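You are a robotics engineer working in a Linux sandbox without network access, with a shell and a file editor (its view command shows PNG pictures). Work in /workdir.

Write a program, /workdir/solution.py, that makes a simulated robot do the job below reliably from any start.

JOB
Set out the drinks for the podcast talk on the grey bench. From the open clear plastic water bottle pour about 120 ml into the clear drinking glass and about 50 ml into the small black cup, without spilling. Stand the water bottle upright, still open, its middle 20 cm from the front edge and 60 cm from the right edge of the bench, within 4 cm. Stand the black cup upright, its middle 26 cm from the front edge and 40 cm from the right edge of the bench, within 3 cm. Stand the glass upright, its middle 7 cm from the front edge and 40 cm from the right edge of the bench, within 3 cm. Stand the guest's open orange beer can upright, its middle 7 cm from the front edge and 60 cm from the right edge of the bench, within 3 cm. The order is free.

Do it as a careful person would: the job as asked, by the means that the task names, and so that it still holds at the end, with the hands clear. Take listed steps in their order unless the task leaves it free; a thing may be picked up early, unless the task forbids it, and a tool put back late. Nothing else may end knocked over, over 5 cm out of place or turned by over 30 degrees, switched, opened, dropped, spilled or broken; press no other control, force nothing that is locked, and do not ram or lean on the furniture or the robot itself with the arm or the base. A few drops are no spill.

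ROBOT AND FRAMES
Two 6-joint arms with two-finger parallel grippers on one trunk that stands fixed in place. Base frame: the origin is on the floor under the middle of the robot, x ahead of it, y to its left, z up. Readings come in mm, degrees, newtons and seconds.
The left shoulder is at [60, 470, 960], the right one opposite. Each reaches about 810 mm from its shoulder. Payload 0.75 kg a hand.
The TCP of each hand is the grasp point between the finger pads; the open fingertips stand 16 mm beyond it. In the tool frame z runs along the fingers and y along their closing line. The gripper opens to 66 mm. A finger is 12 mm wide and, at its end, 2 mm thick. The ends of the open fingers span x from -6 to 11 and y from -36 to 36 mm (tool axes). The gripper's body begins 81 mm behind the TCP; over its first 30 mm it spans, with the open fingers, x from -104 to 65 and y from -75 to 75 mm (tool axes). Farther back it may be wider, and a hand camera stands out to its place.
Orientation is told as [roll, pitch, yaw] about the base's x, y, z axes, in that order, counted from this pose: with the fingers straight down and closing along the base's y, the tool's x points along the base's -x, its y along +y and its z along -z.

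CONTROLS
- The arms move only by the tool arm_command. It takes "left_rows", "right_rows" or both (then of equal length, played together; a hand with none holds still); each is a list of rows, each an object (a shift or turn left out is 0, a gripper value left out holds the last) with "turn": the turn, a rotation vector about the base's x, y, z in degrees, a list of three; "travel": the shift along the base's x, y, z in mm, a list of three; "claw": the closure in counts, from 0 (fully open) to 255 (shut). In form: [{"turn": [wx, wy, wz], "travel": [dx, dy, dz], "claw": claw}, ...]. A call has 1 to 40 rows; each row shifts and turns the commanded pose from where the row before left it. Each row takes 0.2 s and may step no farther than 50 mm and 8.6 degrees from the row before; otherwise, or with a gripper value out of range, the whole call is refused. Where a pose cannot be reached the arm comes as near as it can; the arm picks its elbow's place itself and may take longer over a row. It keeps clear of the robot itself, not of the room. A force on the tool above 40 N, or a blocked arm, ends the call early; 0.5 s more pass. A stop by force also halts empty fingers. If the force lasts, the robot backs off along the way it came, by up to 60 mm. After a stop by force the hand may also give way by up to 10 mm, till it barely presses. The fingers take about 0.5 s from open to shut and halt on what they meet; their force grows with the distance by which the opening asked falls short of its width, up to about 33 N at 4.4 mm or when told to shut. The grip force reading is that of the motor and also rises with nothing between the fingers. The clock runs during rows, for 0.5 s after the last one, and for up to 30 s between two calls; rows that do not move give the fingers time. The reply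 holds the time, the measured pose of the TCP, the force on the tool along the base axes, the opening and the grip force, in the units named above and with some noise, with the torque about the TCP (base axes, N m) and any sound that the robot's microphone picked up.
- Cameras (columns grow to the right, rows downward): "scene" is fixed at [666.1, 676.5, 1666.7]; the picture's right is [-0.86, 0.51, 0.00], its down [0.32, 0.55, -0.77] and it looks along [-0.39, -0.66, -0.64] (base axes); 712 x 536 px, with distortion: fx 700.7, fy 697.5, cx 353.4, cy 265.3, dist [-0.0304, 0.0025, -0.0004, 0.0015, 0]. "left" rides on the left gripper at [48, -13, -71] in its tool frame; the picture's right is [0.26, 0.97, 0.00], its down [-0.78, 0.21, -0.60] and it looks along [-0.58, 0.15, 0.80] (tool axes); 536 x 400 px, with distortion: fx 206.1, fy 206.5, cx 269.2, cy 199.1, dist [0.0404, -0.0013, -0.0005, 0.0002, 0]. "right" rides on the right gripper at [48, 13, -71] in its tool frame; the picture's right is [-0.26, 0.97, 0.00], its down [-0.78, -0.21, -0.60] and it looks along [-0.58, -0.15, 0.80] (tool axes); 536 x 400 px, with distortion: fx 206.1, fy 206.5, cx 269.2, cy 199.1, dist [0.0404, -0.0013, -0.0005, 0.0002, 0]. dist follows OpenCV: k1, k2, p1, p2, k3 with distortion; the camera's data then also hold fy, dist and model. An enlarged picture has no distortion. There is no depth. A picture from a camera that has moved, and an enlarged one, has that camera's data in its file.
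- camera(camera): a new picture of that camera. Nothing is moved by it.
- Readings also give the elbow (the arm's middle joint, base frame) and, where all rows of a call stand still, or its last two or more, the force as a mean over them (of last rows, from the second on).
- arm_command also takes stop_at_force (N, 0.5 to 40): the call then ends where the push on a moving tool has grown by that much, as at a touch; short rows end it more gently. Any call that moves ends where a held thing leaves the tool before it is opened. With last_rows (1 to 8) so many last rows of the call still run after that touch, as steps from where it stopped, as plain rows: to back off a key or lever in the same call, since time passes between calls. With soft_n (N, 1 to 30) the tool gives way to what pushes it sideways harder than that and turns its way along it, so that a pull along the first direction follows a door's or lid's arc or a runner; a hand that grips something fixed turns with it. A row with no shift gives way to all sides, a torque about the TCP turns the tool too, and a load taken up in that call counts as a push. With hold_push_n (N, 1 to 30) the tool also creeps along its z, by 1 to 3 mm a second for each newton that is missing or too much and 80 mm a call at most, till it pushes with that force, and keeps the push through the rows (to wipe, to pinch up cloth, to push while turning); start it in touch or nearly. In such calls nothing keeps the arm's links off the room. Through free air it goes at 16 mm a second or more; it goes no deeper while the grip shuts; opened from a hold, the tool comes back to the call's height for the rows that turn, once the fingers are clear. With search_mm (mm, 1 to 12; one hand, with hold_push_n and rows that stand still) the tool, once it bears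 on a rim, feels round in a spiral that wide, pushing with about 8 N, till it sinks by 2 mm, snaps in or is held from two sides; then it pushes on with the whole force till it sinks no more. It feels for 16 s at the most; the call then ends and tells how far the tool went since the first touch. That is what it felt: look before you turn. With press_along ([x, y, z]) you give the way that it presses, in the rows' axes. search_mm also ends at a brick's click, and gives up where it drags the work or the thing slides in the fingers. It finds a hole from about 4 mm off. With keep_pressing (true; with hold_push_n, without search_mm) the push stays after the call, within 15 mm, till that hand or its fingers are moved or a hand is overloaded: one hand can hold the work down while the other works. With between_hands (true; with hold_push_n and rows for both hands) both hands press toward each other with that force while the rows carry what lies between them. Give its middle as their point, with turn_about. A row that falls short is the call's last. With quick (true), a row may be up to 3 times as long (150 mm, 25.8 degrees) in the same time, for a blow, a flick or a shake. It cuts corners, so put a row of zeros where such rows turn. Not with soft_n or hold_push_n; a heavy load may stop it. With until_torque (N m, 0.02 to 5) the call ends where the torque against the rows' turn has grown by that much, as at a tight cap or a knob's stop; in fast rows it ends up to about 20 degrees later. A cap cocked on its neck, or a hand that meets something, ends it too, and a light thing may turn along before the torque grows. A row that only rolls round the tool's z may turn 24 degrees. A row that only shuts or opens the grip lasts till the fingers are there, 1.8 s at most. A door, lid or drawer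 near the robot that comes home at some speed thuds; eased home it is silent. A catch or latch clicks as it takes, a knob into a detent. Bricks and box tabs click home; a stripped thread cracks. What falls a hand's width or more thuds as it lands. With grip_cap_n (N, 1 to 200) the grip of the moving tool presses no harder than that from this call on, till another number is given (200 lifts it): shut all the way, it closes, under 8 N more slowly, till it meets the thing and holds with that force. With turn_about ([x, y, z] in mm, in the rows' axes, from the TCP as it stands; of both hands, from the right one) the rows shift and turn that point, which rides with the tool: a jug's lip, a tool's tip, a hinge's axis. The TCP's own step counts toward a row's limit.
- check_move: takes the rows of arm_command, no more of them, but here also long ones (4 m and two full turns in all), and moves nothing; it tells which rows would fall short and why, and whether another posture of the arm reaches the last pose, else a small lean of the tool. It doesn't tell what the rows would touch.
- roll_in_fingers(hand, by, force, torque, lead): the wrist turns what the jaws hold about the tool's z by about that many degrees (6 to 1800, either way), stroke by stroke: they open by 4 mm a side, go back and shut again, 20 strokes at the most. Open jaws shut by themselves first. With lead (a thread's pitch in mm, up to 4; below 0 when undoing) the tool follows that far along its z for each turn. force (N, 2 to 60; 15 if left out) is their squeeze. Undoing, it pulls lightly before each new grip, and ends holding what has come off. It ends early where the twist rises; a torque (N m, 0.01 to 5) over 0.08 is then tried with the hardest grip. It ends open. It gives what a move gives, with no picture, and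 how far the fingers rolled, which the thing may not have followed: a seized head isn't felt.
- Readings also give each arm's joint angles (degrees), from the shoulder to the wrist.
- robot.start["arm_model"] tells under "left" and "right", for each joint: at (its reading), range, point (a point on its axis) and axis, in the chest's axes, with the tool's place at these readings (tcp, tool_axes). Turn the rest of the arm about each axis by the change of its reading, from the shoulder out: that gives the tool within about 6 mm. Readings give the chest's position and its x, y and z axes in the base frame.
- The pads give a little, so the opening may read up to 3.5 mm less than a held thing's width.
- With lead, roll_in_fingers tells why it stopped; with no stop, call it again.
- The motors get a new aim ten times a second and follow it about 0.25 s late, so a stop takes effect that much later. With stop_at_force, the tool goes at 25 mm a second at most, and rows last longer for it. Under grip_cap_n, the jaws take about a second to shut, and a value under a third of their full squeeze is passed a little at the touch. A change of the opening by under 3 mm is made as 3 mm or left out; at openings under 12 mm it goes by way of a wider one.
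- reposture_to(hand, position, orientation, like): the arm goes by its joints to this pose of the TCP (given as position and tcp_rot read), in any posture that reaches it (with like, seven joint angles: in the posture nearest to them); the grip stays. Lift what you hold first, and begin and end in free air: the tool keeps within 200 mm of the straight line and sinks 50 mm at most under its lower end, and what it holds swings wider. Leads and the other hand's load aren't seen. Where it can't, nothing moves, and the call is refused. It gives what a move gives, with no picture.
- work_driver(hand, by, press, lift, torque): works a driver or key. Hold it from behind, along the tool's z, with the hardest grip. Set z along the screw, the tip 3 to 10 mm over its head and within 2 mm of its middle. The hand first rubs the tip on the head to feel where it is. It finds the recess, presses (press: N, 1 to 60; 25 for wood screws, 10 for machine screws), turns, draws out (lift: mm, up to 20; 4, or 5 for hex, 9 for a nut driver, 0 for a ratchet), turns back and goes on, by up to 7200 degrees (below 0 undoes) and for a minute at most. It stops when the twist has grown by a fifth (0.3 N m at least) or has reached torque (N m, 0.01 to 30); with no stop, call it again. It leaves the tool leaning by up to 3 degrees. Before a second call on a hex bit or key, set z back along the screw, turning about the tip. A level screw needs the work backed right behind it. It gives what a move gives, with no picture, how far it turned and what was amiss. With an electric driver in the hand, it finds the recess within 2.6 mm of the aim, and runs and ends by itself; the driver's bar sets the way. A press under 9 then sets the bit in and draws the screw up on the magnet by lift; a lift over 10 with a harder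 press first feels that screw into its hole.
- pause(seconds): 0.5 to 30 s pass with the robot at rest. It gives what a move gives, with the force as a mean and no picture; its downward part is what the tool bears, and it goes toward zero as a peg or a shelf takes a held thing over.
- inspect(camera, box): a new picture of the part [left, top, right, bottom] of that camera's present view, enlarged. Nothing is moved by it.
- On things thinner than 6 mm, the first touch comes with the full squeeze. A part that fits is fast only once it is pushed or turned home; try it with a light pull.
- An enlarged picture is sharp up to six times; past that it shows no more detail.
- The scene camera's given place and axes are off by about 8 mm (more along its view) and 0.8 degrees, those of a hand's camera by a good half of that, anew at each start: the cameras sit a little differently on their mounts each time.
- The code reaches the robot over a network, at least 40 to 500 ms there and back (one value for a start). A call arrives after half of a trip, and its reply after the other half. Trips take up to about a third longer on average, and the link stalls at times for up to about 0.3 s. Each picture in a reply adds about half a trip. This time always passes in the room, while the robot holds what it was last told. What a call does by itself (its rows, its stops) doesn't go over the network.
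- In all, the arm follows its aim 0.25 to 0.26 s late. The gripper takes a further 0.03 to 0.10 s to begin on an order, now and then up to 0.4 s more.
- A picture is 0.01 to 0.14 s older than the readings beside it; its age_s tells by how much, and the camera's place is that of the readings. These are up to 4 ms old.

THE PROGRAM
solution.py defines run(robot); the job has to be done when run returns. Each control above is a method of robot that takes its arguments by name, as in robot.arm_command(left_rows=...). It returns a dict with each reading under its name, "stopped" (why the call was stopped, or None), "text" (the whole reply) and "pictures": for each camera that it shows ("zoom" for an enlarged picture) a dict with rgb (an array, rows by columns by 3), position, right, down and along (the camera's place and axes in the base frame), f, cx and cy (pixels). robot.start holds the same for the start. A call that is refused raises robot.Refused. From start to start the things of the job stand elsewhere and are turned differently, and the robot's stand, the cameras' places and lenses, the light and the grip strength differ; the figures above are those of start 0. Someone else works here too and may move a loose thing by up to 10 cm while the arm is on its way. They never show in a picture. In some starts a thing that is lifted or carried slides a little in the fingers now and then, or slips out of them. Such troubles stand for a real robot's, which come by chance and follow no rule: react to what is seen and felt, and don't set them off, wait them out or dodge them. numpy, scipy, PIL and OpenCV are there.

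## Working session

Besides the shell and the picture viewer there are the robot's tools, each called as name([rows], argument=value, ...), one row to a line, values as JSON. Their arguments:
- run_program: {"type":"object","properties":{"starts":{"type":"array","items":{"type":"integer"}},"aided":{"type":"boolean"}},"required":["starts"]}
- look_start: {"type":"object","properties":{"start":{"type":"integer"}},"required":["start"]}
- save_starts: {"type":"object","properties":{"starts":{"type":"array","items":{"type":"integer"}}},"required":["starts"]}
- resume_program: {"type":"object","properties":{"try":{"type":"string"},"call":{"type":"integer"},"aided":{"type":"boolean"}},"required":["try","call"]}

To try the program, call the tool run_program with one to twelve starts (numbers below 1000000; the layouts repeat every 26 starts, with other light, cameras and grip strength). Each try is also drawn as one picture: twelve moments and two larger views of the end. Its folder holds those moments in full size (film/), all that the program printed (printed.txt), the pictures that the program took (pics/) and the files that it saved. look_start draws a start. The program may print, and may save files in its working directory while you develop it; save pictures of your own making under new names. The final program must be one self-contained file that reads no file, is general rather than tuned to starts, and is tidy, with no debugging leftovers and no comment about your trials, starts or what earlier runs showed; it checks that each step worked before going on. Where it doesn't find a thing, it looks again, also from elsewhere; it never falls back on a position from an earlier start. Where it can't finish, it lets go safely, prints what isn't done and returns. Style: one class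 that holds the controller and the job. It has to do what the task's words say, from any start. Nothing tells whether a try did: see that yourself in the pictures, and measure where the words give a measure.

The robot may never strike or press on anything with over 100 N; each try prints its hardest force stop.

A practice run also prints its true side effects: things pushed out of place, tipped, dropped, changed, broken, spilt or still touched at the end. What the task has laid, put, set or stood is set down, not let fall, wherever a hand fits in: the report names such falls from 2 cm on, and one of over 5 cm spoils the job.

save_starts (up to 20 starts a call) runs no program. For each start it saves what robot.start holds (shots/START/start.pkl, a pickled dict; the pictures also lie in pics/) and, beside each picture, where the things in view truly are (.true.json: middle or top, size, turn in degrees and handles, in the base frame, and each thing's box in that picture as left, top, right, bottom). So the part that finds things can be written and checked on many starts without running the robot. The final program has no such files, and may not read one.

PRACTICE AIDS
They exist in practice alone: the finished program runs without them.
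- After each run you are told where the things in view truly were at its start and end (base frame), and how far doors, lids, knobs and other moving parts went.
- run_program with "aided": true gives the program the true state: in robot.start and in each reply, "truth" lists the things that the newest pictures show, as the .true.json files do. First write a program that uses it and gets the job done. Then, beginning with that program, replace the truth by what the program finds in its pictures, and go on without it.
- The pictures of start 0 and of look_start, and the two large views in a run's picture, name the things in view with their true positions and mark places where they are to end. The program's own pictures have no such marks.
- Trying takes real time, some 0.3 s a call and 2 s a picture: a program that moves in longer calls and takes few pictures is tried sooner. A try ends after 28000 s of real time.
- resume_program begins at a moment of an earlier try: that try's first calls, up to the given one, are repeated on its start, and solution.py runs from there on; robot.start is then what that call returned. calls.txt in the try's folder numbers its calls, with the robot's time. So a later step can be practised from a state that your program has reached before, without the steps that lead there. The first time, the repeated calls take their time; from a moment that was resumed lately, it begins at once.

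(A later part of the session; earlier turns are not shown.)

View /workdir/dev/m.png

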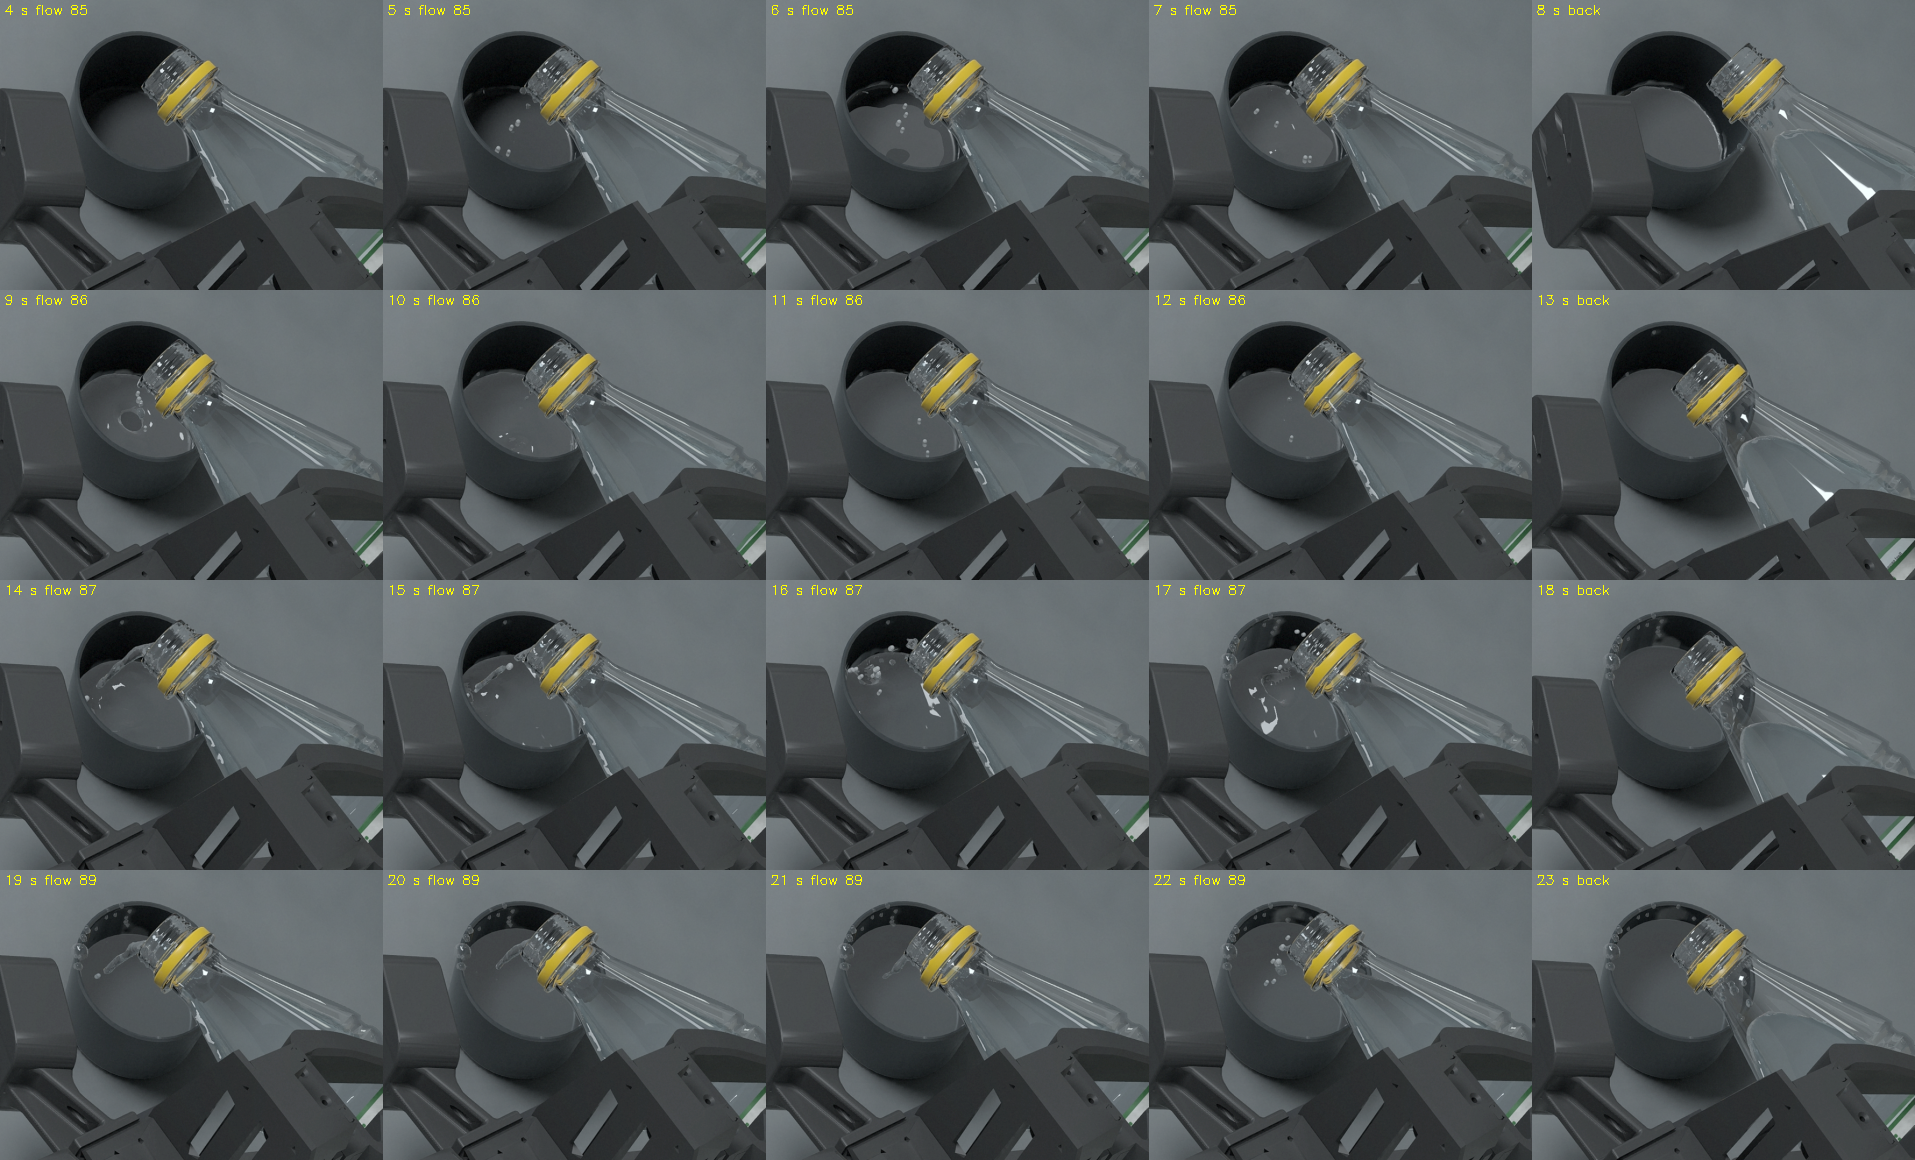

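```bash
cd /workdir; wc -l src/*.py; cat src/00_head.py src/10_motion.py
```

```text
  199 src/00_head.py
  108 src/10_motion.py
   80 src/20_cam.py
  113 src/30_calib.py
  167 src/40_find.py
  197 src/50_plan.py
  118 src/60_carry.py
  170 src/70_pour.py
   42 src/80_job.py
    4 src/99_run.py
 1198 total
"""Sets out the drinks on the bench: pours water into a glass and a cup and stands
glass, cup, bottle and can on their places.

Lengths are in mm, angles in degrees, volumes in ml, all in the robot's base frame.
"""
import heapq
import itertools

import cv2
import numpy as np
from scipy.spatial.transform import Rotation

# The arms: link lengths, joint ranges, and the signs that turn readings into model angles.
SHOULDER = {"left": np.array([60.0, 470.0, 960.0]), "right": np.array([60.0, -470.0, 960.0])}
UPPER_ARM, FOREARM, HAND, ELBOW_KINK = 305.9, 300.0, 199.7, 11.25
JOINT_RANGE = np.array([[-175, 175], [-104, 70], [2, 178], [-175, 175], [-105, 126], [-175, 175.0]])
JOINT_SIGN = {"right": np.ones(6), "left": np.array([-1, 1, 1, -1, 1, -1.0])}
FINGERS_DOWN = np.diag([-1.0, 1.0, -1.0])
WRIST_TO_TOOL = np.array([[0, 0, 1.0], [0, 1, 0], [-1, 0, 0]])
CAMERA_PLACE = {"left": np.array([48, -13, -71.0]), "right": np.array([48, 13, -71.0])}
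CAMERA_AXES = {hand: np.array([[-0.2588 * s, 0.9659, 0.0], [-0.7799, -0.209 * s, -0.59],
                               [-0.57, -0.1527 * s, 0.8074]]).T for hand, s in (("left", -1), ("right", 1))}
FINGERTIPS = np.array([[8.0, -33.0, 15.0], [8.0, 33.0, 15.0]])
# The hand in its tool frame. A finger's y counts outward from its pad; balls are (x, y, z, radius).
FINGER_CORNERS = np.array([[-4, 0, 16], [9, 0, 16], [-13, 0, -62], [-13, 30, -62], [14, 25, -20], [16, 42, -60.0]])
FINGER_BALLS = np.array([[3, 1, 10, 6], [2, 5, -10, 10], [0, 11, -30, 17], [-12, 14, -55, 16], [12, 14, -55, 16.0]])
HAND_BALLS = np.array([[x, y, -96, 20] for x in (-10, 10) for y in (-58, -29, 0, 29, 58)]
                      + [[50, -10, -78, 17], [50, 10, -78, 17], [-55, 0, -120, 22], [-85, 0, -115, 30],
                         [0, 0, -135, 36], [0, 0, -170, 36], [0, 0, -200, 38.0]])
UP = np.array([0.0, 0.0, 1.0])
BENCH = 915.0
# Boxes that the arms keep out of, from the bench's front right corner: the bench itself,
# the wall beside it, and the strips along its back where the appliances and tools stand.
KEEP_OUT = np.array([[[0, -999, -999], [999, 2500, 6]], [[-999, -999, -999], [999, -10, 999]],
                     [[405, 0, 0], [999, 2500, 330]], [[270, 820, 0], [999, 2500, 85]],
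                     [[305, 1060, 0], [999, 2500, 250]]], float)

# The job: each thing's distance from the front and from the right edge, and the leeway; the drinks.
GOALS = {"glass": (70, 400, 30), "cup": (260, 400, 30), "bottle": (200, 600, 40), "can": (70, 600, 30)}
DRINKS = {"glass": 120.0, "cup": 50.0}

# The things. rims: circles that show, as (radius, height, degrees to either side of the near point);
# wall: two (radius, height) of the outline; paint: (colour, radius, lowest, highest, degrees).
THINGS = {
    "glass": {"radius": 38.7, "height": 92, "sure": 0.3, "rims": [(37.4, 92, 180), (37.4, 92, 174), (32.5, 12.5, 180)],
              "wall": [(35.2, 5), (38.6, 88)], "paint": []},
    "cup": {"radius": 31.5, "height": 50, "sure": 0.55, "rims": [(30.4, 50, 180), (29, 0.5, 75)],
            "wall": [(29.2, 4), (31.3, 46)], "paint": [("dark", 30, 10, 42, 55)]},
    "can": {"radius": 32.7, "height": 115, "sure": 0.35, "rims": [(26.3, 115, 180), (32.7, 98.5, 70)],
            "wall": [(32.7, 15), (32.7, 95)], "paint": [("orange", 32.7, 50, 92, 55)]},
    "bottle": {"radius": 32.2, "height": 213, "sure": 0.25, "rims": [(15.6, 199.3, 120), (32.2, 61.5, 70), (32.2, 111.5, 70)],
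               "wall": [(32.2, 65), (32.2, 108)],
               "paint": [("yellow", 15, 199.3, 199.3, 100), ("green", 32.2, 63.5, 63.5, 55)]}}

# How the things are held. Glass and cup are pinched by the rim, since the jaws don't span them.
# offsets: the TCP from the foot (ahead, left, up); swing: the liked azimuth off the arm's plane;
# stations: the far look, the near look and the point over the thing, as (back along the fingers, up);
# bend: with a straighter elbow, friction reads as an overload when the arm draws the load in.
RIM_GRIP = {"hands": ("right", "left"), "branch": 1, "dips": (60, 50, 72, 40), "swing": 0, "opening": 30, "widths": (1.5, 12),
            "stations": [(190, 20), (75, 15), (0, 32)], "bend": 50}
GRIPS = {
    "glass": {**RIM_GRIP, "offsets": [(0, -37.4, 84), (0, 37.4, 84)], "load": 2.0},
    "cup": {**RIM_GRIP, "offsets": [(0, -30.4, 42), (0, 30.4, 42)], "load": 0.3},
    "can": {"hands": ("left", "right"), "branch": 1, "dips": (45, 35, 55), "swing": 0, "opening": 66, "widths": (58, 65.5),
            "stations": [(190, 20), (100, 10), (0, 50)], "offsets": [(0, 0, 85)], "load": 3.0, "bend": 55},
    "bottle": {"hands": ("right", "left"), "branch": -1, "dips": (10, 3), "swing": -15, "opening": 66, "widths": (50, 64.5),
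               "stations": [(190, 90), (100, 55), (0, 72)], "offsets": [(3, 0, 90)], "load": 3.5, "bend": 72}}
LIFT = 32.0

# Insides, as heights and the radii there.
BORES = {"glass": ([12.5, 92], [32.3, 36]), "cup": ([3, 50], [27, 29.4]),
         "bottle": ([2, 10, 135, 150, 170, 190, 212.5], [26, 30.7, 30.7, 26.2, 18.2, 11.8, 10.8])}
# How water shows against a vessel's far wall: the weights of log red, green and blue, the least
# step in that tint, and the angles from above at which it is best seen; the largest sip it takes.
WATER = {"glass": {"tint": (-1, 0, 1), "step": 0.014, "elevations": (20, 16, 24), "sip": 28},
         "cup": {"tint": (0.4, 0.3, 0.3), "step": 0.2, "elevations": (42, 39, 36), "sip": 20}}

# Postures from which the hand cameras look the bench over; they turn every wrist joint both ways.
SURVEY = {
    "right": [(22, -38, 112, -22, 95, 80), (12, -26, 100, -14, 90, 112), (5, -45, 128, 36, 62, -49),
              (18, -20, 91, 8, 72, -106), (21, 15, 42, 17, 105, -66), (16, -26, 108, 40, 41, 56),
              (30, -22, 105, -42, 50, 110), (53, 1, 67, -5, 89, 58), (45, 5, 62, -25, 75, -45)],
    "left": [(-15, -21, 95, -31, 91, -15), (-32, -38, 118, -18, 55, 22), (-36, -13, 85, -1, 69, 94),
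             (-42, 15, 45, -10, 100, 40), (-25, -19, 103, -45, 38, -49), (-50, -30, 115, 45, 42, -110),
             (-57, 10, 55, -1, 85, -38), (-50, 5, 62, 25, 75, 45)]}
REST = np.array([0.0, -22.0, 85.0, 0.0, 85.0, 0.0])


def turn(vector):
    """Rotation matrix of a rotation vector in degrees."""
    return cv2.Rodrigues(np.radians(np.asarray(vector, float)))[0]


def turn_vector(matrix):
    return Rotation.from_matrix(matrix).as_rotvec(degrees=True)


def unit(vector):
    return vector / (np.linalg.norm(vector, axis=-1, keepdims=True) + 1e-12)


def heading(azimuth):
    return np.array([np.cos(np.radians(azimuth)), np.sin(np.radians(azimuth)), 0.0])


def bearing(vector):
    return np.degrees(np.arctan2(vector[1], vector[0]))


def pointing(azimuth, dip):
    """Tool axes with the fingers along an azimuth, dipped below the level, closing level."""
    return turn([0, 0, azimuth]) @ turn([0, dip - 90, 0]) @ FINGERS_DOWN


def links(hand, q):
    """Elbow, wrist, TCP and tool axes of an arm at the joint angles q."""
    waist = turn([0, 0, q[0]])
    elbow = SHOULDER[hand] + waist @ turn([0, q[1] + ELBOW_KINK, 0])[:, 2] * UPPER_ARM
    forearm = waist @ turn([0, q[1] + q[2] - 90, 0])
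    wrist = elbow + forearm[:, 0] * FOREARM
    axes = forearm @ turn([q[3], 0, 0]) @ turn([0, q[4], 0]) @ turn([q[5], 0, 0]) @ WRIST_TO_TOOL
    return elbow, wrist, wrist + axes[:, 2] * HAND, axes


def forward(hand, q):
    return links(hand, q)[2:]


def inverse(hand, place, axes, branch):
    """Joint angles for a tool pose, with the wrist bent the way of branch's sign; None if too far."""
    wrist = place - axes[:, 2] * HAND - SHOULDER[hand]
    cosine = (wrist @ wrist - UPPER_ARM ** 2 - FOREARM ** 2) / (2 * UPPER_ARM * FOREARM)
    if abs(cosine) > 1:
        return None
    bend = np.arccos(cosine)
    rise = (np.arctan2(wrist[2], np.hypot(*wrist[:2]))
            + np.arctan2(FOREARM * np.sin(bend), UPPER_ARM + FOREARM * cosine))
    q = [bearing(wrist), 90 - np.degrees(rise) - ELBOW_KINK, np.degrees(bend) + ELBOW_KINK]
    rest = (turn([0, 0, q[0]]) @ turn([0, q[1] + q[2] - 90, 0])).T @ axes @ WRIST_TO_TOOL.T
    sign = 1 if branch >= 0 else -1
    return np.r_[q, np.degrees([np.arctan2(sign * rest[1, 0], -sign * rest[2, 0]),
                                sign * np.arccos(np.clip(rest[0, 0], -1, 1)),
                                np.arctan2(sign * rest[0, 1], sign * rest[0, 2])])]


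def joint_room(q):
    """Degrees left before a joint reaches its limit or the wrist is straight."""
    if q is None:
        return -np.inf
    return min((q - JOINT_RANGE[:, 0]).min(), (JOINT_RANGE[:, 1] - q).min(), abs(q[4]) - 5)


def content(name, level):
    """What an upright vessel holds up to a level."""
    heights = np.linspace(BORES[name][0][0], level, 50)
    return np.pi * np.mean(np.interp(heights, *BORES[name]) ** 2) * (level - heights[0]) / 1000


def retained(tilt):
    """What the bottle can hold at a tilt."""
    heights = np.arange(BORES["bottle"][0][0], BORES["bottle"][0][-1] + 0.1, 0.5)
    radii = np.interp(heights, *BORES["bottle"])
    cosine, sine = np.cos(np.radians(tilt)), np.sin(np.radians(tilt))
    weir = (heights * cosine - radii * sine)[heights > 135].max()
    dry = np.clip((heights * cosine - weir) / (radii * sine + 1e-9), -1, 1)
    return np.sum(radii ** 2 * (np.arccos(dry) - dry * np.sqrt(1 - dry ** 2))) * 0.5 / 1000


def project(view, points):
    """Pixels of base-frame points in a view; points behind the camera land far outside."""
    local = (np.asarray(points, float) - view["place"]) @ view["axes"]
    plane = np.where(local[..., 2:] > 5, local[..., :2] / np.maximum(local[..., 2:], 5), 9.0)
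    return view["centre"] + plane * view["focal"]


def sight(view, pixels):
    """Base-frame unit rays through pixels of a view."""
    plane = (np.asarray(pixels, float) - view["centre"]) / view["focal"]
    return unit(np.concatenate([plane, np.ones_like(plane[..., :1])], -1)) @ view["axes"].T


class DrinksJob:
    """The controller of both arms and the cameras, and the job itself."""

    def __init__(self, robot):
        self.robot = robot
        self.state = robot.start
        self.joint_error = {hand: np.zeros(6) for hand in SHOULDER}
        self.mount_error = {camera: np.zeros(6) for camera in ("left", "right", "scene")}
        self.command = {hand: None for hand in SHOULDER}
        self.friction = {hand: np.zeros((2, 6)) for hand in SHOULDER}
        self.load = {hand: 0.0 for hand in SHOULDER}
        self.touching = False
        self.corner = None
        self.at = {}
        self.hold = None
        self.poured = {name: 0.0 for name in DRINKS}
        self.brink = retained(55)

    # ------------------------------------------------------------------ motion

    def read_joints(self, hand):
        """Joint angles as the motors count them, taken from the steadier pose reading."""
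        angles = np.delete(self.state[hand + "_joint angles"], 2) * JOINT_SIGN[hand]
        axes = Rotation.from_euler("xyz", self.state[hand + "_tcp_rot"], degrees=True).as_matrix()
        q = inverse(hand, np.array(self.state[hand + "_position"]), axes @ FINGERS_DOWN, angles[4])
        return q if q is not None and np.abs(q - angles).max() < 1 else angles

    def joints(self, hand):
        return self.read_joints(hand) + self.joint_error[hand]

    def pose(self, hand):
        return forward(hand, self.joints(hand))

    def opening(self, hand):
        return self.state[hand + "_gripper_width"]

    def reposture(self, hand, q):
        """Moves through free air to a posture, which may lie on the wrist's other branch."""
        q = q - self.joint_error[hand]
        place, axes = forward(hand, q)
        self.state = self.robot.reposture_to(
            hand=hand, position=place.tolist(), like=np.insert(q * JOINT_SIGN[hand], 2, 0).tolist(),
            orientation=Rotation.from_matrix(axes @ FINGERS_DOWN).as_euler("xyz", degrees=True).tolist())
        self.command[hand] = q
        if self.state["stopped"]:
            self.command[hand] = self.read_joints(hand)
            raise RuntimeError(f"the {hand} arm was {self.state['stopped']}")

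    def lead(self, hand, q):
        """How far each joint's command has to lie from it to move it down (row 0) or up (row 1)."""
        height = forward(hand, q)[0][2]
        lever = np.array([forward(hand, q + step)[0][2] - height for step in np.eye(6) * 0.0573])
        bare = np.array([[-0.2, -0.75 - 2.8 * abs(lever[1]), -0.5 - 1.1 * abs(lever[2]), -0.2, -0.3, -0.2],
                         [0.2, 0.0, 0.1, 0.4, 0.2, 0.3]])
        weight = self.load[hand] * lever * [0, 0.3, 0.3, 1.5, 1.5, 1.5]
        return bare + weight + 0.4 * np.abs(weight) * [[-1], [1]] + self.friction[hand]

    def send(self, hand, commands, width=None):
        """Plays joint commands, one row each or more where a row would be too long."""
        rows = []
        place, axes = forward(hand, self.command[hand])
        for q in commands:
            next_place, next_axes = forward(hand, q)
            travel, twist = next_place - place, turn_vector(next_axes @ axes.T)
            count = int(max(np.linalg.norm(travel) / 49, np.linalg.norm(twist) / 8.5)) + 1
            row = {"travel": (travel / count).tolist(), "turn": (twist / count).tolist()}
            rows += [row if width is None else {**row, "claw": round(255 * (1 - width / 66))}] * count
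            place, axes = next_place, next_axes
        self.command[hand] = commands[-1]
        for first in range(0, len(rows), 40):
            self.state = self.robot.arm_command(**{hand + "_rows": rows[first:first + 40]})
            if self.state["stopped"] or "out of reach" in self.state["text"]:
                self.reposture(hand, self.joints(hand) + self.lead(hand, self.joints(hand)).mean(0))
                return False
        return True

    def follow(self, hand, postures, width=None):
        """Runs through postures, leading each joint by its sag and friction. False if stopped."""
        start = self.joints(hand)
        anchor, way, commands = start, np.zeros(6, int), []
        for q in postures:
            moving = np.abs(q - anchor) > [0.03, 0.12, 0.12, 0.15, 0.12, 0.1]
            way = np.where(moving, np.sign(q - anchor), way).astype(int)
            anchor = np.where(moving, q, anchor)
            down, up = self.lead(hand, q)
            lead = np.where(way > 0, up, np.where(way < 0, down, (up + down) / 2))
            commands.append(q - self.joint_error[hand] + lead)
        if not self.send(hand, commands, width):
            return False
        miss = np.clip(postures[-1] - self.joints(hand), -1, 1)
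        for joint in np.flatnonzero(way * (not self.touching)):
            self.friction[hand][int(way[joint] > 0), joint] += 0.6 * miss[joint]
        self.friction[hand] = np.clip(self.friction[hand], -1, 1)
        return True

    def line(self, hand, start, place, axes, step=30, pivot=np.zeros(3)):
        """Postures along which the tool point pivot runs straight from start to a pose; None if it can't."""
        first_place, first_axes = forward(hand, start)
        twist = turn_vector(axes @ first_axes.T)
        count = int(max(np.linalg.norm(place - first_place) / step, np.linalg.norm(twist) / (2 + step / 8))) + 1
        begin, end = first_place + first_axes @ pivot, place + axes @ pivot
        postures = []
        for share in np.arange(1, count + 1) / count:
            between = turn(twist * share) @ first_axes
            q = inverse(hand, begin + (end - begin) * share - between @ pivot, between, start[4])
            if joint_room(q) < 2 or np.abs(q - (postures or [start])[-1]).max() > 60:
                return None
            postures.append(q)
        return postures

    def move(self, hand, place, axes, step=30, within=None, pivot=np.zeros(3), width=None):
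        """Straight move, step mm a row, corrected until it ends within so many mm. False if stopped."""
        for _ in range(1 if within is None else 6):
            postures = self.line(hand, self.joints(hand), place, axes, step, pivot)
            if postures is None:
                raise RuntimeError(f"the {hand} arm can't reach {np.round(place)}")
            if not self.follow(hand, postures, width):
                return False
            if within is None or np.linalg.norm((self.pose(hand)[0] - place) * [1, 1, 0.4]) < within:
                break
        return True

    def grip(self, hand, width):
        """Sets the opening; 0 shuts with the whole force."""
        self.send(hand, [self.command[hand]] * 3, width)
```

```bash
cd /workdir; cat src/20_cam.py src/30_calib.py
```

```text
    # ----------------------------------------------------------------- cameras

    def photograph(self, camera, box=None):
        """A new view of a camera, or of a box in it; free of distortion, with its true pose."""
        if box is None:
            picture = self.robot.camera(camera=camera)["pictures"][camera]
        else:
            picture = self.robot.inspect(camera=camera, box=[int(v) for v in box])["pictures"]["zoom"]
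        focal = np.array([picture["f"], picture.get("fy", picture["f"])])
        image = np.ascontiguousarray(picture["rgb"])
        if "dist" in picture:
            lens = np.array([[focal[0], 0, picture["cx"]], [0, focal[1], picture["cy"]], [0, 0, 1]])
            maps = cv2.initUndistortRectifyMap(lens, np.asarray(picture["dist"]), None, lens,
                                               image.shape[1::-1], cv2.CV_32FC1)
            image = cv2.remap(image, *maps, cv2.INTER_CUBIC, borderMode=cv2.BORDER_REPLICATE)
        axes = Rotation.from_matrix(np.stack([picture[k] for k in ("right", "down", "along")], 1)).as_matrix()
        view = {"camera": camera, "image": image, "focal": focal,
                "centre": np.array([picture["cx"], picture["cy"]]),
                "read": (np.asarray(picture["position"], float), axes)}
        if camera != "scene":
            view.update(joints=self.read_joints(camera), opening=self.opening(camera))
        self.correct(view)
        return view

    def correct(self, view):
        """Puts a view's camera where the joint and mount errors found so far say it truly was."""
        camera, (place, axes) = view["camera"], view["read"]
        mount = self.mount_error[camera]
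        if camera == "scene":
            view["place"], view["axes"] = place + mount[:3], turn(mount[3:]) @ axes
            return
        read_place, read_axes = forward(camera, view["joints"])
        true_place, true_axes = forward(camera, view["joints"] + self.joint_error[camera])
        view["place"] = true_place + true_axes @ (read_axes.T @ (place - read_place) + mount[:3])
        view["axes"] = true_axes @ turn(mount[3:]) @ read_axes.T @ axes

    def enlarge(self, camera, point, radius):
        """An enlarged view of a ball round a point."""
        picture = self.robot.start["pictures"][camera]
        size = np.array(picture["rgb"].shape[1::-1])
        view = {"focal": picture["f"], "centre": np.array([picture["cx"], picture["cy"]])}
        if camera == "scene":
            view.update(place=picture["position"], axes=np.stack([picture[k] for k in ("right", "down", "along")], 1))
        else:
            tcp, tool = self.pose(camera)
            view.update(place=tcp + tool @ (CAMERA_PLACE[camera] + self.mount_error[camera][:3]),
                        axes=tool @ CAMERA_AXES[camera])
        ray = (point - view["place"]) @ view["axes"]
        half = size * np.clip(radius * view["focal"] * np.linalg.norm(ray) / ray[2] ** 2 / size[1], 1 / 12, 0.5)
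        middle = np.clip(project(view, point), half, size - half)
        return self.photograph(camera, np.round(np.r_[middle - half, middle + half]))

    def looking(self, hand, eye, target, roll=0.0, above=10.0):
        """Tool pose that has the hand's camera at eye and target so many degrees off the fingers' side."""
        ray = unit(np.asarray(target, float) - eye)
        axes = pointing(bearing(ray), np.degrees(np.arcsin(-ray[2])) + 35.2 - above)
        seen = axes @ CAMERA_AXES[hand] @ [0, -np.sin(np.radians(above)), np.cos(np.radians(above))]
        axes = turn(ray * roll) @ Rotation.align_vectors([ray], [seen])[0].as_matrix() @ axes
        return eye - axes @ CAMERA_PLACE[hand], axes

    def unhidden(self, view, margin=1.5):
        """Mask of the pixels that the picture's border and the camera's own fingers leave free."""
        mask = np.zeros(view["image"].shape[:2], np.uint8)
        mask[6:-6, 6:-6] = 1
        hand = view["camera"]
        if hand != "scene":
            tcp, tool = forward(hand, view["joints"] + self.joint_error[hand])
            for side in (-1, 1):
                corners = (FINGER_CORNERS + [0, view["opening"] / 2, 0]) * [1, side, 1]
                corners = corners[:, None] + margin * np.array([[1, 1, 0], [1, -1, 0], [-1, 1, 0], [-1, -1, 0]])
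                outline = project(view, tcp + corners.reshape(-1, 3) @ tool.T).astype(np.int32)
                cv2.fillConvexPoly(mask, cv2.convexHull(outline), 0)
        return mask

    @staticmethod
    def brightness(view):
        """A view's brightness, evened out between dim and bright light."""
        grey = view["image"].astype(np.float32).mean(2) + 2
        return np.clip(255 * (grey / np.percentile(grey, 98)) ** 0.6, 0, 255).astype(np.float32)

    # -------------------------------------------------------- self-calibration

    def landmarks(self, view):
        """Keypoint rays and descriptors, and the end rays of straight edges, in the camera's axes."""
        grey, mask = self.brightness(view).astype(np.uint8), self.unhidden(view, 9)
        own = dict(view, axes=np.eye(3))
        points, descriptors = cv2.SIFT_create(900, contrastThreshold=0.018).detectAndCompute(grey, mask)
        descriptors = np.sqrt(descriptors / descriptors.sum(1, keepdims=True))
        ends = cv2.createLineSegmentDetector(cv2.LSD_REFINE_STD, 0.8, 0.7, 1.5).detect(grey)[0]
        ends = ends.reshape(-1, 2, 2) + 0.125
        length = np.linalg.norm(ends[:, 0] - ends[:, 1], axis=1)
        inner = np.clip(ends[:, :1] + np.array([[0.15], [0.5], [0.85]]) * (ends[:, 1:] - ends[:, :1]),
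                        0, np.array(grey.shape[::-1]) - 1).astype(int)
        ends = ends[(length > 22) & mask[inner[..., 1], inner[..., 0]].all(1)]
        return sight(own, [np.subtract(p.pt, 0.25) for p in points]), descriptors, sight(own, ends)

    @staticmethod
    def pair_up(views, marks, gate):
        """Keypoints that look alike in two views and whose rays meet within gate degrees."""
        pairs = []
        for i, j in itertools.combinations(range(len(views)), 2):
            base = views[j]["place"] - views[i]["place"]
            one, two = marks[i][0] @ views[i]["axes"].T, marks[j][0] @ views[j]["axes"].T
            off = np.cross(unit(base), one) @ two.T
            ahead = (one @ unit(base))[:, None] - two @ unit(base)
            parallax = one @ two.T
            slack = np.radians(gate)
            possible = (np.abs(off) < slack) & (ahead > -slack) & (parallax > 0.35)
            likeness = np.where(possible, marks[i][1] @ marks[j][1].T, 0)
            second, first = np.sort(np.c_[likeness, np.zeros(len(one))], 1)[:, -2:].T
            best = likeness.argmax(1)
            sure = ((first > 0.88) & (1 - first < 0.6 * (1 - np.maximum(second, 0.8)))
                    & (likeness.argmax(0)[best] == np.arange(len(one))))
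            pairs += [(i, j, *marks[i][0][k], *marks[j][0][best[k]]) for k in np.flatnonzero(sure)]
        pairs = np.array(pairs).reshape(-1, 8)
        return pairs[:, 0].astype(int), pairs[:, 1].astype(int), pairs[:, 2:5], pairs[:, 5:]

    @staticmethod
    def fingertips(hand, views):
        """Rays, in the camera's axes, to the corners of the two open fingertips."""
        views = [view for view in views if view["camera"] == hand]
        backlit = np.percentile([view["image"].mean(2) for view in views], 80, 0).astype(np.float32)
        in_tool = dict(views[0], place=CAMERA_PLACE[hand], axes=CAMERA_AXES[hand])
        across, along = np.meshgrid(*[np.arange(-18, 18, 0.125)] * 2)
        corners = []
        for tip in FINGERTIPS:
            ray = unit(tip - CAMERA_PLACE[hand])
            sideways = unit(np.cross(ray, [1.0, 0, 0]))
            pixels = project(in_tool, tip + across[..., None] * sideways + along[..., None] * np.cross(sideways, ray))
            patch = cv2.remap(backlit, pixels.astype(np.float32), None, cv2.INTER_CUBIC)
            dark = (patch < np.percentile(patch, [4, 70]).mean()).astype(np.uint8)
            _, parts, sizes, _ = cv2.connectedComponentsWithStats(dark)
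            jut = np.where(parts == 1 + sizes[1:, cv2.CC_STAT_AREA].argmax(), along - np.sign(tip[1]) * across, -np.inf)
            corners.append(pixels.reshape(-1, 2)[jut.argmax()])
        return sight(dict(in_tool, axes=np.eye(3)), corners)

    def calibrate(self, views):
        """Finds the joints' zero errors and the cameras' mount errors from a set of views.

        The rays to one spot have to meet, most straight edges of the room run along the base's
        axes, and the fingertips are where the hand has them. Returns how many keypoint pairs agree.
        """
        marks = [self.landmarks(view) for view in views]
        owner = np.concatenate([np.full(len(mark[2]), k) for k, mark in enumerate(marks)])
        ends = np.concatenate([mark[2] for mark in marks])
        sheets, middles = np.cross(ends[:, 0], ends[:, 1]), unit(ends.sum(1))
        sharpness = np.array([view["focal"][0] for view in views]).clip(None, 400) / 206
        tips = {hand: self.fingertips(hand, views) for hand in SHOULDER}
        hand_spread = [0.8, 0.25, 0.35, 2.5, 2.5, 2.5, 4, 4, 4, 0.4, 0.4, 0.4]
        spread = np.array(hand_spread * 2 + [8, 8, 8, 0.8, 0.8, 0.8])

        def adopt(errors):
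            for hand, part in (("left", errors[:12]), ("right", errors[12:24])):
                self.joint_error[hand], self.mount_error[hand] = part[:6], part[6:]
            self.mount_error["scene"] = errors[24:]
            for view in views:
                self.correct(view)
            return np.array([view["place"] for view in views]), np.array([view["axes"] for view in views])

        def misfit(errors, first, second, one, two):
            places, axes = adopt(errors)
            one, two = np.einsum("nij,nj->ni", axes[first], one), np.einsum("nij,nj->ni", axes[second], two)
            base = unit(places[second] - places[first])
            lever = np.hypot(np.linalg.norm(np.cross(base, one), axis=1) / sharpness[second],
                             np.linalg.norm(np.cross(base, two), axis=1) / sharpness[first])
            apart = np.einsum("ni,ni->n", np.cross(base, one), two) / (lever + 0.05)
            across = np.sqrt(np.maximum(1 - np.einsum("nij,nj->ni", axes[owner], middles) ** 2, 0.02))
            skew = np.einsum("nij,nj->ni", axes[owner], sheets) / across * sharpness[owner, None] / 1.5
            astray = []
            for hand in SHOULDER:
                view = next(view for view in views if view["camera"] == hand)
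                tcp, tool = forward(hand, view["joints"] + self.joint_error[hand])
                astray += [*(unit(tcp + FINGERTIPS @ tool.T - view["place"]) @ view["axes"] - tips[hand]).ravel()]
            return np.degrees(np.r_[apart, skew[np.arange(len(skew)), np.abs(skew).argmin(1)], astray])

        errors = np.zeros(len(spread))
        adopt(errors)
        for gate, scales in ((7.0, (3.0, 2.0, 1.2, 0.8, 0.5, 0.3)), (1.0, (0.3, 0.2, 0.15)), (0.5, (0.12,) * 4)):
            pairs = self.pair_up(views, marks, gate)
            for scale in scales:
                residual = misfit(errors, *pairs)
                slope = np.array([misfit(errors + step, *pairs) - residual for step in np.diag(spread / 1000)]).T * 1000
                scale = np.repeat([scale, min(scale, 0.07 + scale / 5), 0.06], [len(pairs[0]), len(owner), 12])
                shift = np.zeros(len(spread))
                for _ in range(8):
                    weight = 1.5 / scale ** 2 / (1 + ((residual + slope @ shift) / scale) ** 2 / 2) ** 2
                    weight[-12:] = scale[-12:] ** -2
                    shift = -np.linalg.solve((slope.T * weight) @ slope + np.eye(len(spread)),
                                             (slope.T * weight) @ residual + errors / spread)
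                errors = errors + shift * spread
            adopt(errors)
        return int((np.abs(misfit(errors, *pairs)[:len(pairs[0])]) < 0.2).sum())
```

```bash
cd /workdir; cat src/40_find.py
```

```text
    # ---------------------------------------------------------- finding things

    @staticmethod
    def colours(view):
        """Maps, from 0 to 1, of the colours by which the things are known."""
        if "colours" not in view:
            red, green, blue = np.log(cv2.GaussianBlur(view["image"].astype(np.float32), (0, 0), 0.6) + 4).transpose(2, 0, 1)
            warm, cool = red - green, blue - green
            warm, cool = warm - np.median(warm), cool - np.median(cool)
            view["colours"] = {name: np.clip(share, 0, 1).astype(np.float32) for name, share in {
                "orange": np.minimum(warm - 0.25, -cool) * 4,
                "yellow": np.minimum(-cool - 0.15, 0.55 - warm) * 3,
                "green": np.minimum(-warm - 0.08, -cool - 0.03) * 5,
                "dark": (np.percentile(green, 70) - green - 0.3) * 3 - np.abs(warm) * 3}.items()}
        return view["colours"]

    @staticmethod
    def edges(view, blur):
        """Edge strength and direction (as a doubled angle) per pixel, whatever the contrast."""
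        if ("edges", blur) not in view:
            image = cv2.GaussianBlur(np.sqrt(view["image"].astype(np.float32) + 2), (0, 0), 0.5 + blur / 4)
            gx, gy = cv2.Scharr(image, -1, 1, 0), cv2.Scharr(image, -1, 0, 1)
            tensor = np.dstack([(gx * gx - gy * gy).sum(2), 2 * (gx * gy).sum(2), (gx * gx + gy * gy).sum(2)])
            tensor = cv2.GaussianBlur(tensor, (0, 0), blur)
            usual = cv2.GaussianBlur(tensor[..., 2], (0, 0), 2 * blur + 1) + 3 * np.median(tensor[..., 2])
            view["edges", blur] = tensor[..., :2] / np.sqrt(usual * (usual + tensor[..., 2]))[..., None]
        return view["edges", blur]

    @staticmethod
    def sample(layer, pixels):
        """Values of a picture layer at an array of rows of pixels; zero outside."""
        return np.concatenate([cv2.remap(layer, part.astype(np.float32), None, cv2.INTER_LINEAR)
                               for part in np.array_split(pixels, len(pixels) // 30000 + 1)])

    def along_edges(self, view, points, tangents, blur):
        """How well the view's edges bear out a line at these points, and which points are in view."""
        pixels = project(view, points)
        way = project(view, points + tangents) - pixels
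        doubled = np.stack([way[..., 1] ** 2 - way[..., 0] ** 2, -2 * way[..., 0] * way[..., 1]], -1)
        doubled /= np.linalg.norm(doubled, axis=-1, keepdims=True) + 1e-9
        seen = self.sample(self.unhidden(view), pixels)
        return (self.sample(self.edges(view, blur), pixels) * doubled).sum(-1) * seen, seen

    def likeness(self, view, name, places, slack, frames=np.eye(3)):
        """How much the view speaks for the thing at each place (turned by frames), and how much of it is in view."""
        thing, places, to_base = THINGS[name], places[:, None], np.swapaxes(frames, -1, -2)
        offset = (view["place"] - places) @ frames * [1, 1, 0]
        near, distance = unit(offset), np.linalg.norm(offset, axis=-1, keepdims=True)
        side = np.cross(UP, near)

        def surface(radius, height, angle):
            outward = near * np.cos(angle) + side * np.sin(angle)
            return places + (outward * radius + UP * height) @ to_base, np.cross(UP, outward) @ to_base

        lines = [surface(radius, height, np.radians(np.linspace(-span, span, span // 12, endpoint=span < 170))[:, None])
                 for radius, height, span in thing["rims"]]
        radius, height = np.linspace(*thing["wall"], 6).T[..., None]
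        for sign in (-1, 1):
            points = surface(radius, height, sign * np.arccos(np.minimum(radius / distance, 1)))[0]
            lines.append((points, unit(points[:, -1:] - points[:, :1]) + 0 * points))
        scale = view["focal"][0] / np.linalg.norm(view["place"] - lines[0][0].mean((0, 1)))
        blur = float(np.clip(round(slack * scale * 2) / 2, 1, 6))
        match, seen = self.along_edges(view, *(np.concatenate(part, 1) for part in zip(*lines)), blur)
        score, shown = match.mean(1), seen.mean(1)
        for colour, radius, lowest, highest, span in thing["paint"]:
            height = np.resize([lowest, highest, (lowest + highest) / 2], 9)[:, None]
            pixels = project(view, surface(radius, height, np.radians(np.linspace(-span, span, 9))[:, None])[0])
            paint = (self.sample(self.colours(view)[colour], pixels) - 0.4) * self.sample(self.unhidden(view), pixels)
            score = score + 0.3 * paint.mean(1) / len(thing["paint"])
        return score, shown

    def search(self, views, name, middle, reach, slack=1.5):
        """The likeliest free place of a thing within reach of middle, and its score per view that shows it."""
        def best(middle, reach, step, count):
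            xs, ys = (np.arange(-half, half + 0.01, step) for half in np.broadcast_to(reach, 2))
            places = middle + np.stack(np.meshgrid(xs, ys, [0.0]), -1).reshape(-1, 3)
            score, shown = np.sum([self.likeness(view, name, places, max(step / 2, slack)) for view in views], 0)
            grid = score - 0.5 * THINGS[name]["sure"] * shown
            for other, place in self.at.items():
                grid[(other != name) & (np.linalg.norm(places - place, axis=1) < 55)] = -9
            grid = grid.reshape(len(ys), len(xs)).astype(np.float32)
            peaks = np.flatnonzero(grid == cv2.dilate(grid, np.ones((7, 7))))
            return [(grid.flat[k], places[k], score[k] / max(shown[k], 0.6))
                    for k in peaks[np.argsort(-grid.flat[peaks])[:count]]]

        found = max((best(peak[1], 5, 1.0, 1)[0] for peak in best(middle, reach, 4.0, 4)), key=lambda peak: peak[0])
        return best(found[1], 1.0, 0.2, 1)[0][1:]

    def find_bench(self, views):
        """The bench's front right corner, from the straight edges at the height of its top; None if unclear."""
        def support(xs, ys, way):
            points = np.stack(np.broadcast_arrays(xs, ys, BENCH), -1)
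            return sum(self.along_edges(view, points, way, 1.0)[0].mean(1) for view in views)

        xs, ys = np.arange(150.0, 450.0), np.arange(-950.0, -450.0)
        front = support(xs[:, None], np.linspace(-500, 300, 80), [0, 1, 0])
        along = xs[front.argmax()] + np.r_[np.linspace(5, 70, 40), np.linspace(80, 400, 25)]
        right = support(along, ys[:, None], [1, 0, 0])
        if min(front.max(), right.max()) < 1.5:
            return None
        return np.array([xs[front.argmax()], ys[right.argmax()], BENCH])

    def survey(self):
        """Looks the bench over, calibrates arms and cameras by those views, and finds the bench and the things."""
        views = []
        for shift in ([0] * 6, [6, 3, -3, 8, -6, -30], [-6, 3, -3, -8, 6, 30]):
            for hand, postures in SURVEY.items():
                for posture in postures:
                    self.reposture(hand, np.add(posture, shift, dtype=float))
                    views.append(self.photograph(hand))
                self.reposture(hand, REST)
            views.append(self.photograph("scene"))
            views = views[-27:]
            self.at = {}
            self.corner = self.find_bench(views) if self.calibrate(views) > 150 else None
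            if self.corner is None:
                continue
            for name in ("can", "cup", "bottle", "glass"):
                place, score = self.search(views, name, self.corner + [210, 650, 0], (200, 400))
                if score > 0.6 * THINGS[name]["sure"]:
                    self.at[name] = place
            if len(self.at) == len(THINGS):
                return
        missing = ["bench"] if self.corner is None else [name for name in THINGS if name not in self.at]
        raise RuntimeError(f"the {' and the '.join(missing)} can't be found")

    def watch(self, hand, name, leeway):
        """A hand camera's close view of a thing, and where it stands in that view; None if not within leeway."""
        height = THINGS[name]["height"]
        view = self.enlarge(hand, self.at[name] + UP * 0.55 * height, 0.32 * height + 44)
        place, score = self.search([view], name, self.at[name], 28, slack=0.4)
        there = score > 0.7 * THINGS[name]["sure"] and np.linalg.norm(place - self.at[name]) < leeway
        return view, place if there else None

    def look_out(self, hand, aside=0.0):
        """Holds a hand high and drawn in, its camera towards the things."""
        waist = bearing(self.corner + [170, 540, 0] - SHOULDER[hand]) + aside
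        self.travel(hand, np.r_[waist, REST[1:]])

    def refresh(self):
        """Looks with all cameras where the things stand now; returns the names of those that weren't seen."""
        middle = self.corner + [190, 580, 60]
        views = [self.enlarge(camera, middle, 330) for camera in ("left", "right", "scene")]
        unseen = []
        for name, last in list(self.at.items()):
            place, score = self.search(views, name, last, 8)
            if score < 1.3 * THINGS[name]["sure"]:
                elsewhere, better = self.search(views, name, last, 130)
                if better > score + 0.1:
                    place, score = elsewhere, better
            if score > THINGS[name]["sure"]:
                self.at[name] = place
            else:
                unseen.append(name)
        return unseen

    def look_round(self):
        """Finds all things anew, from several sides if need be."""
        unseen = set(self.at)
        for aside in (0, -20, 20):
            for hand in SHOULDER:
                self.look_out(hand, aside)
            unseen &= set(self.refresh())
            if not unseen:
                return
        self.survey()
```

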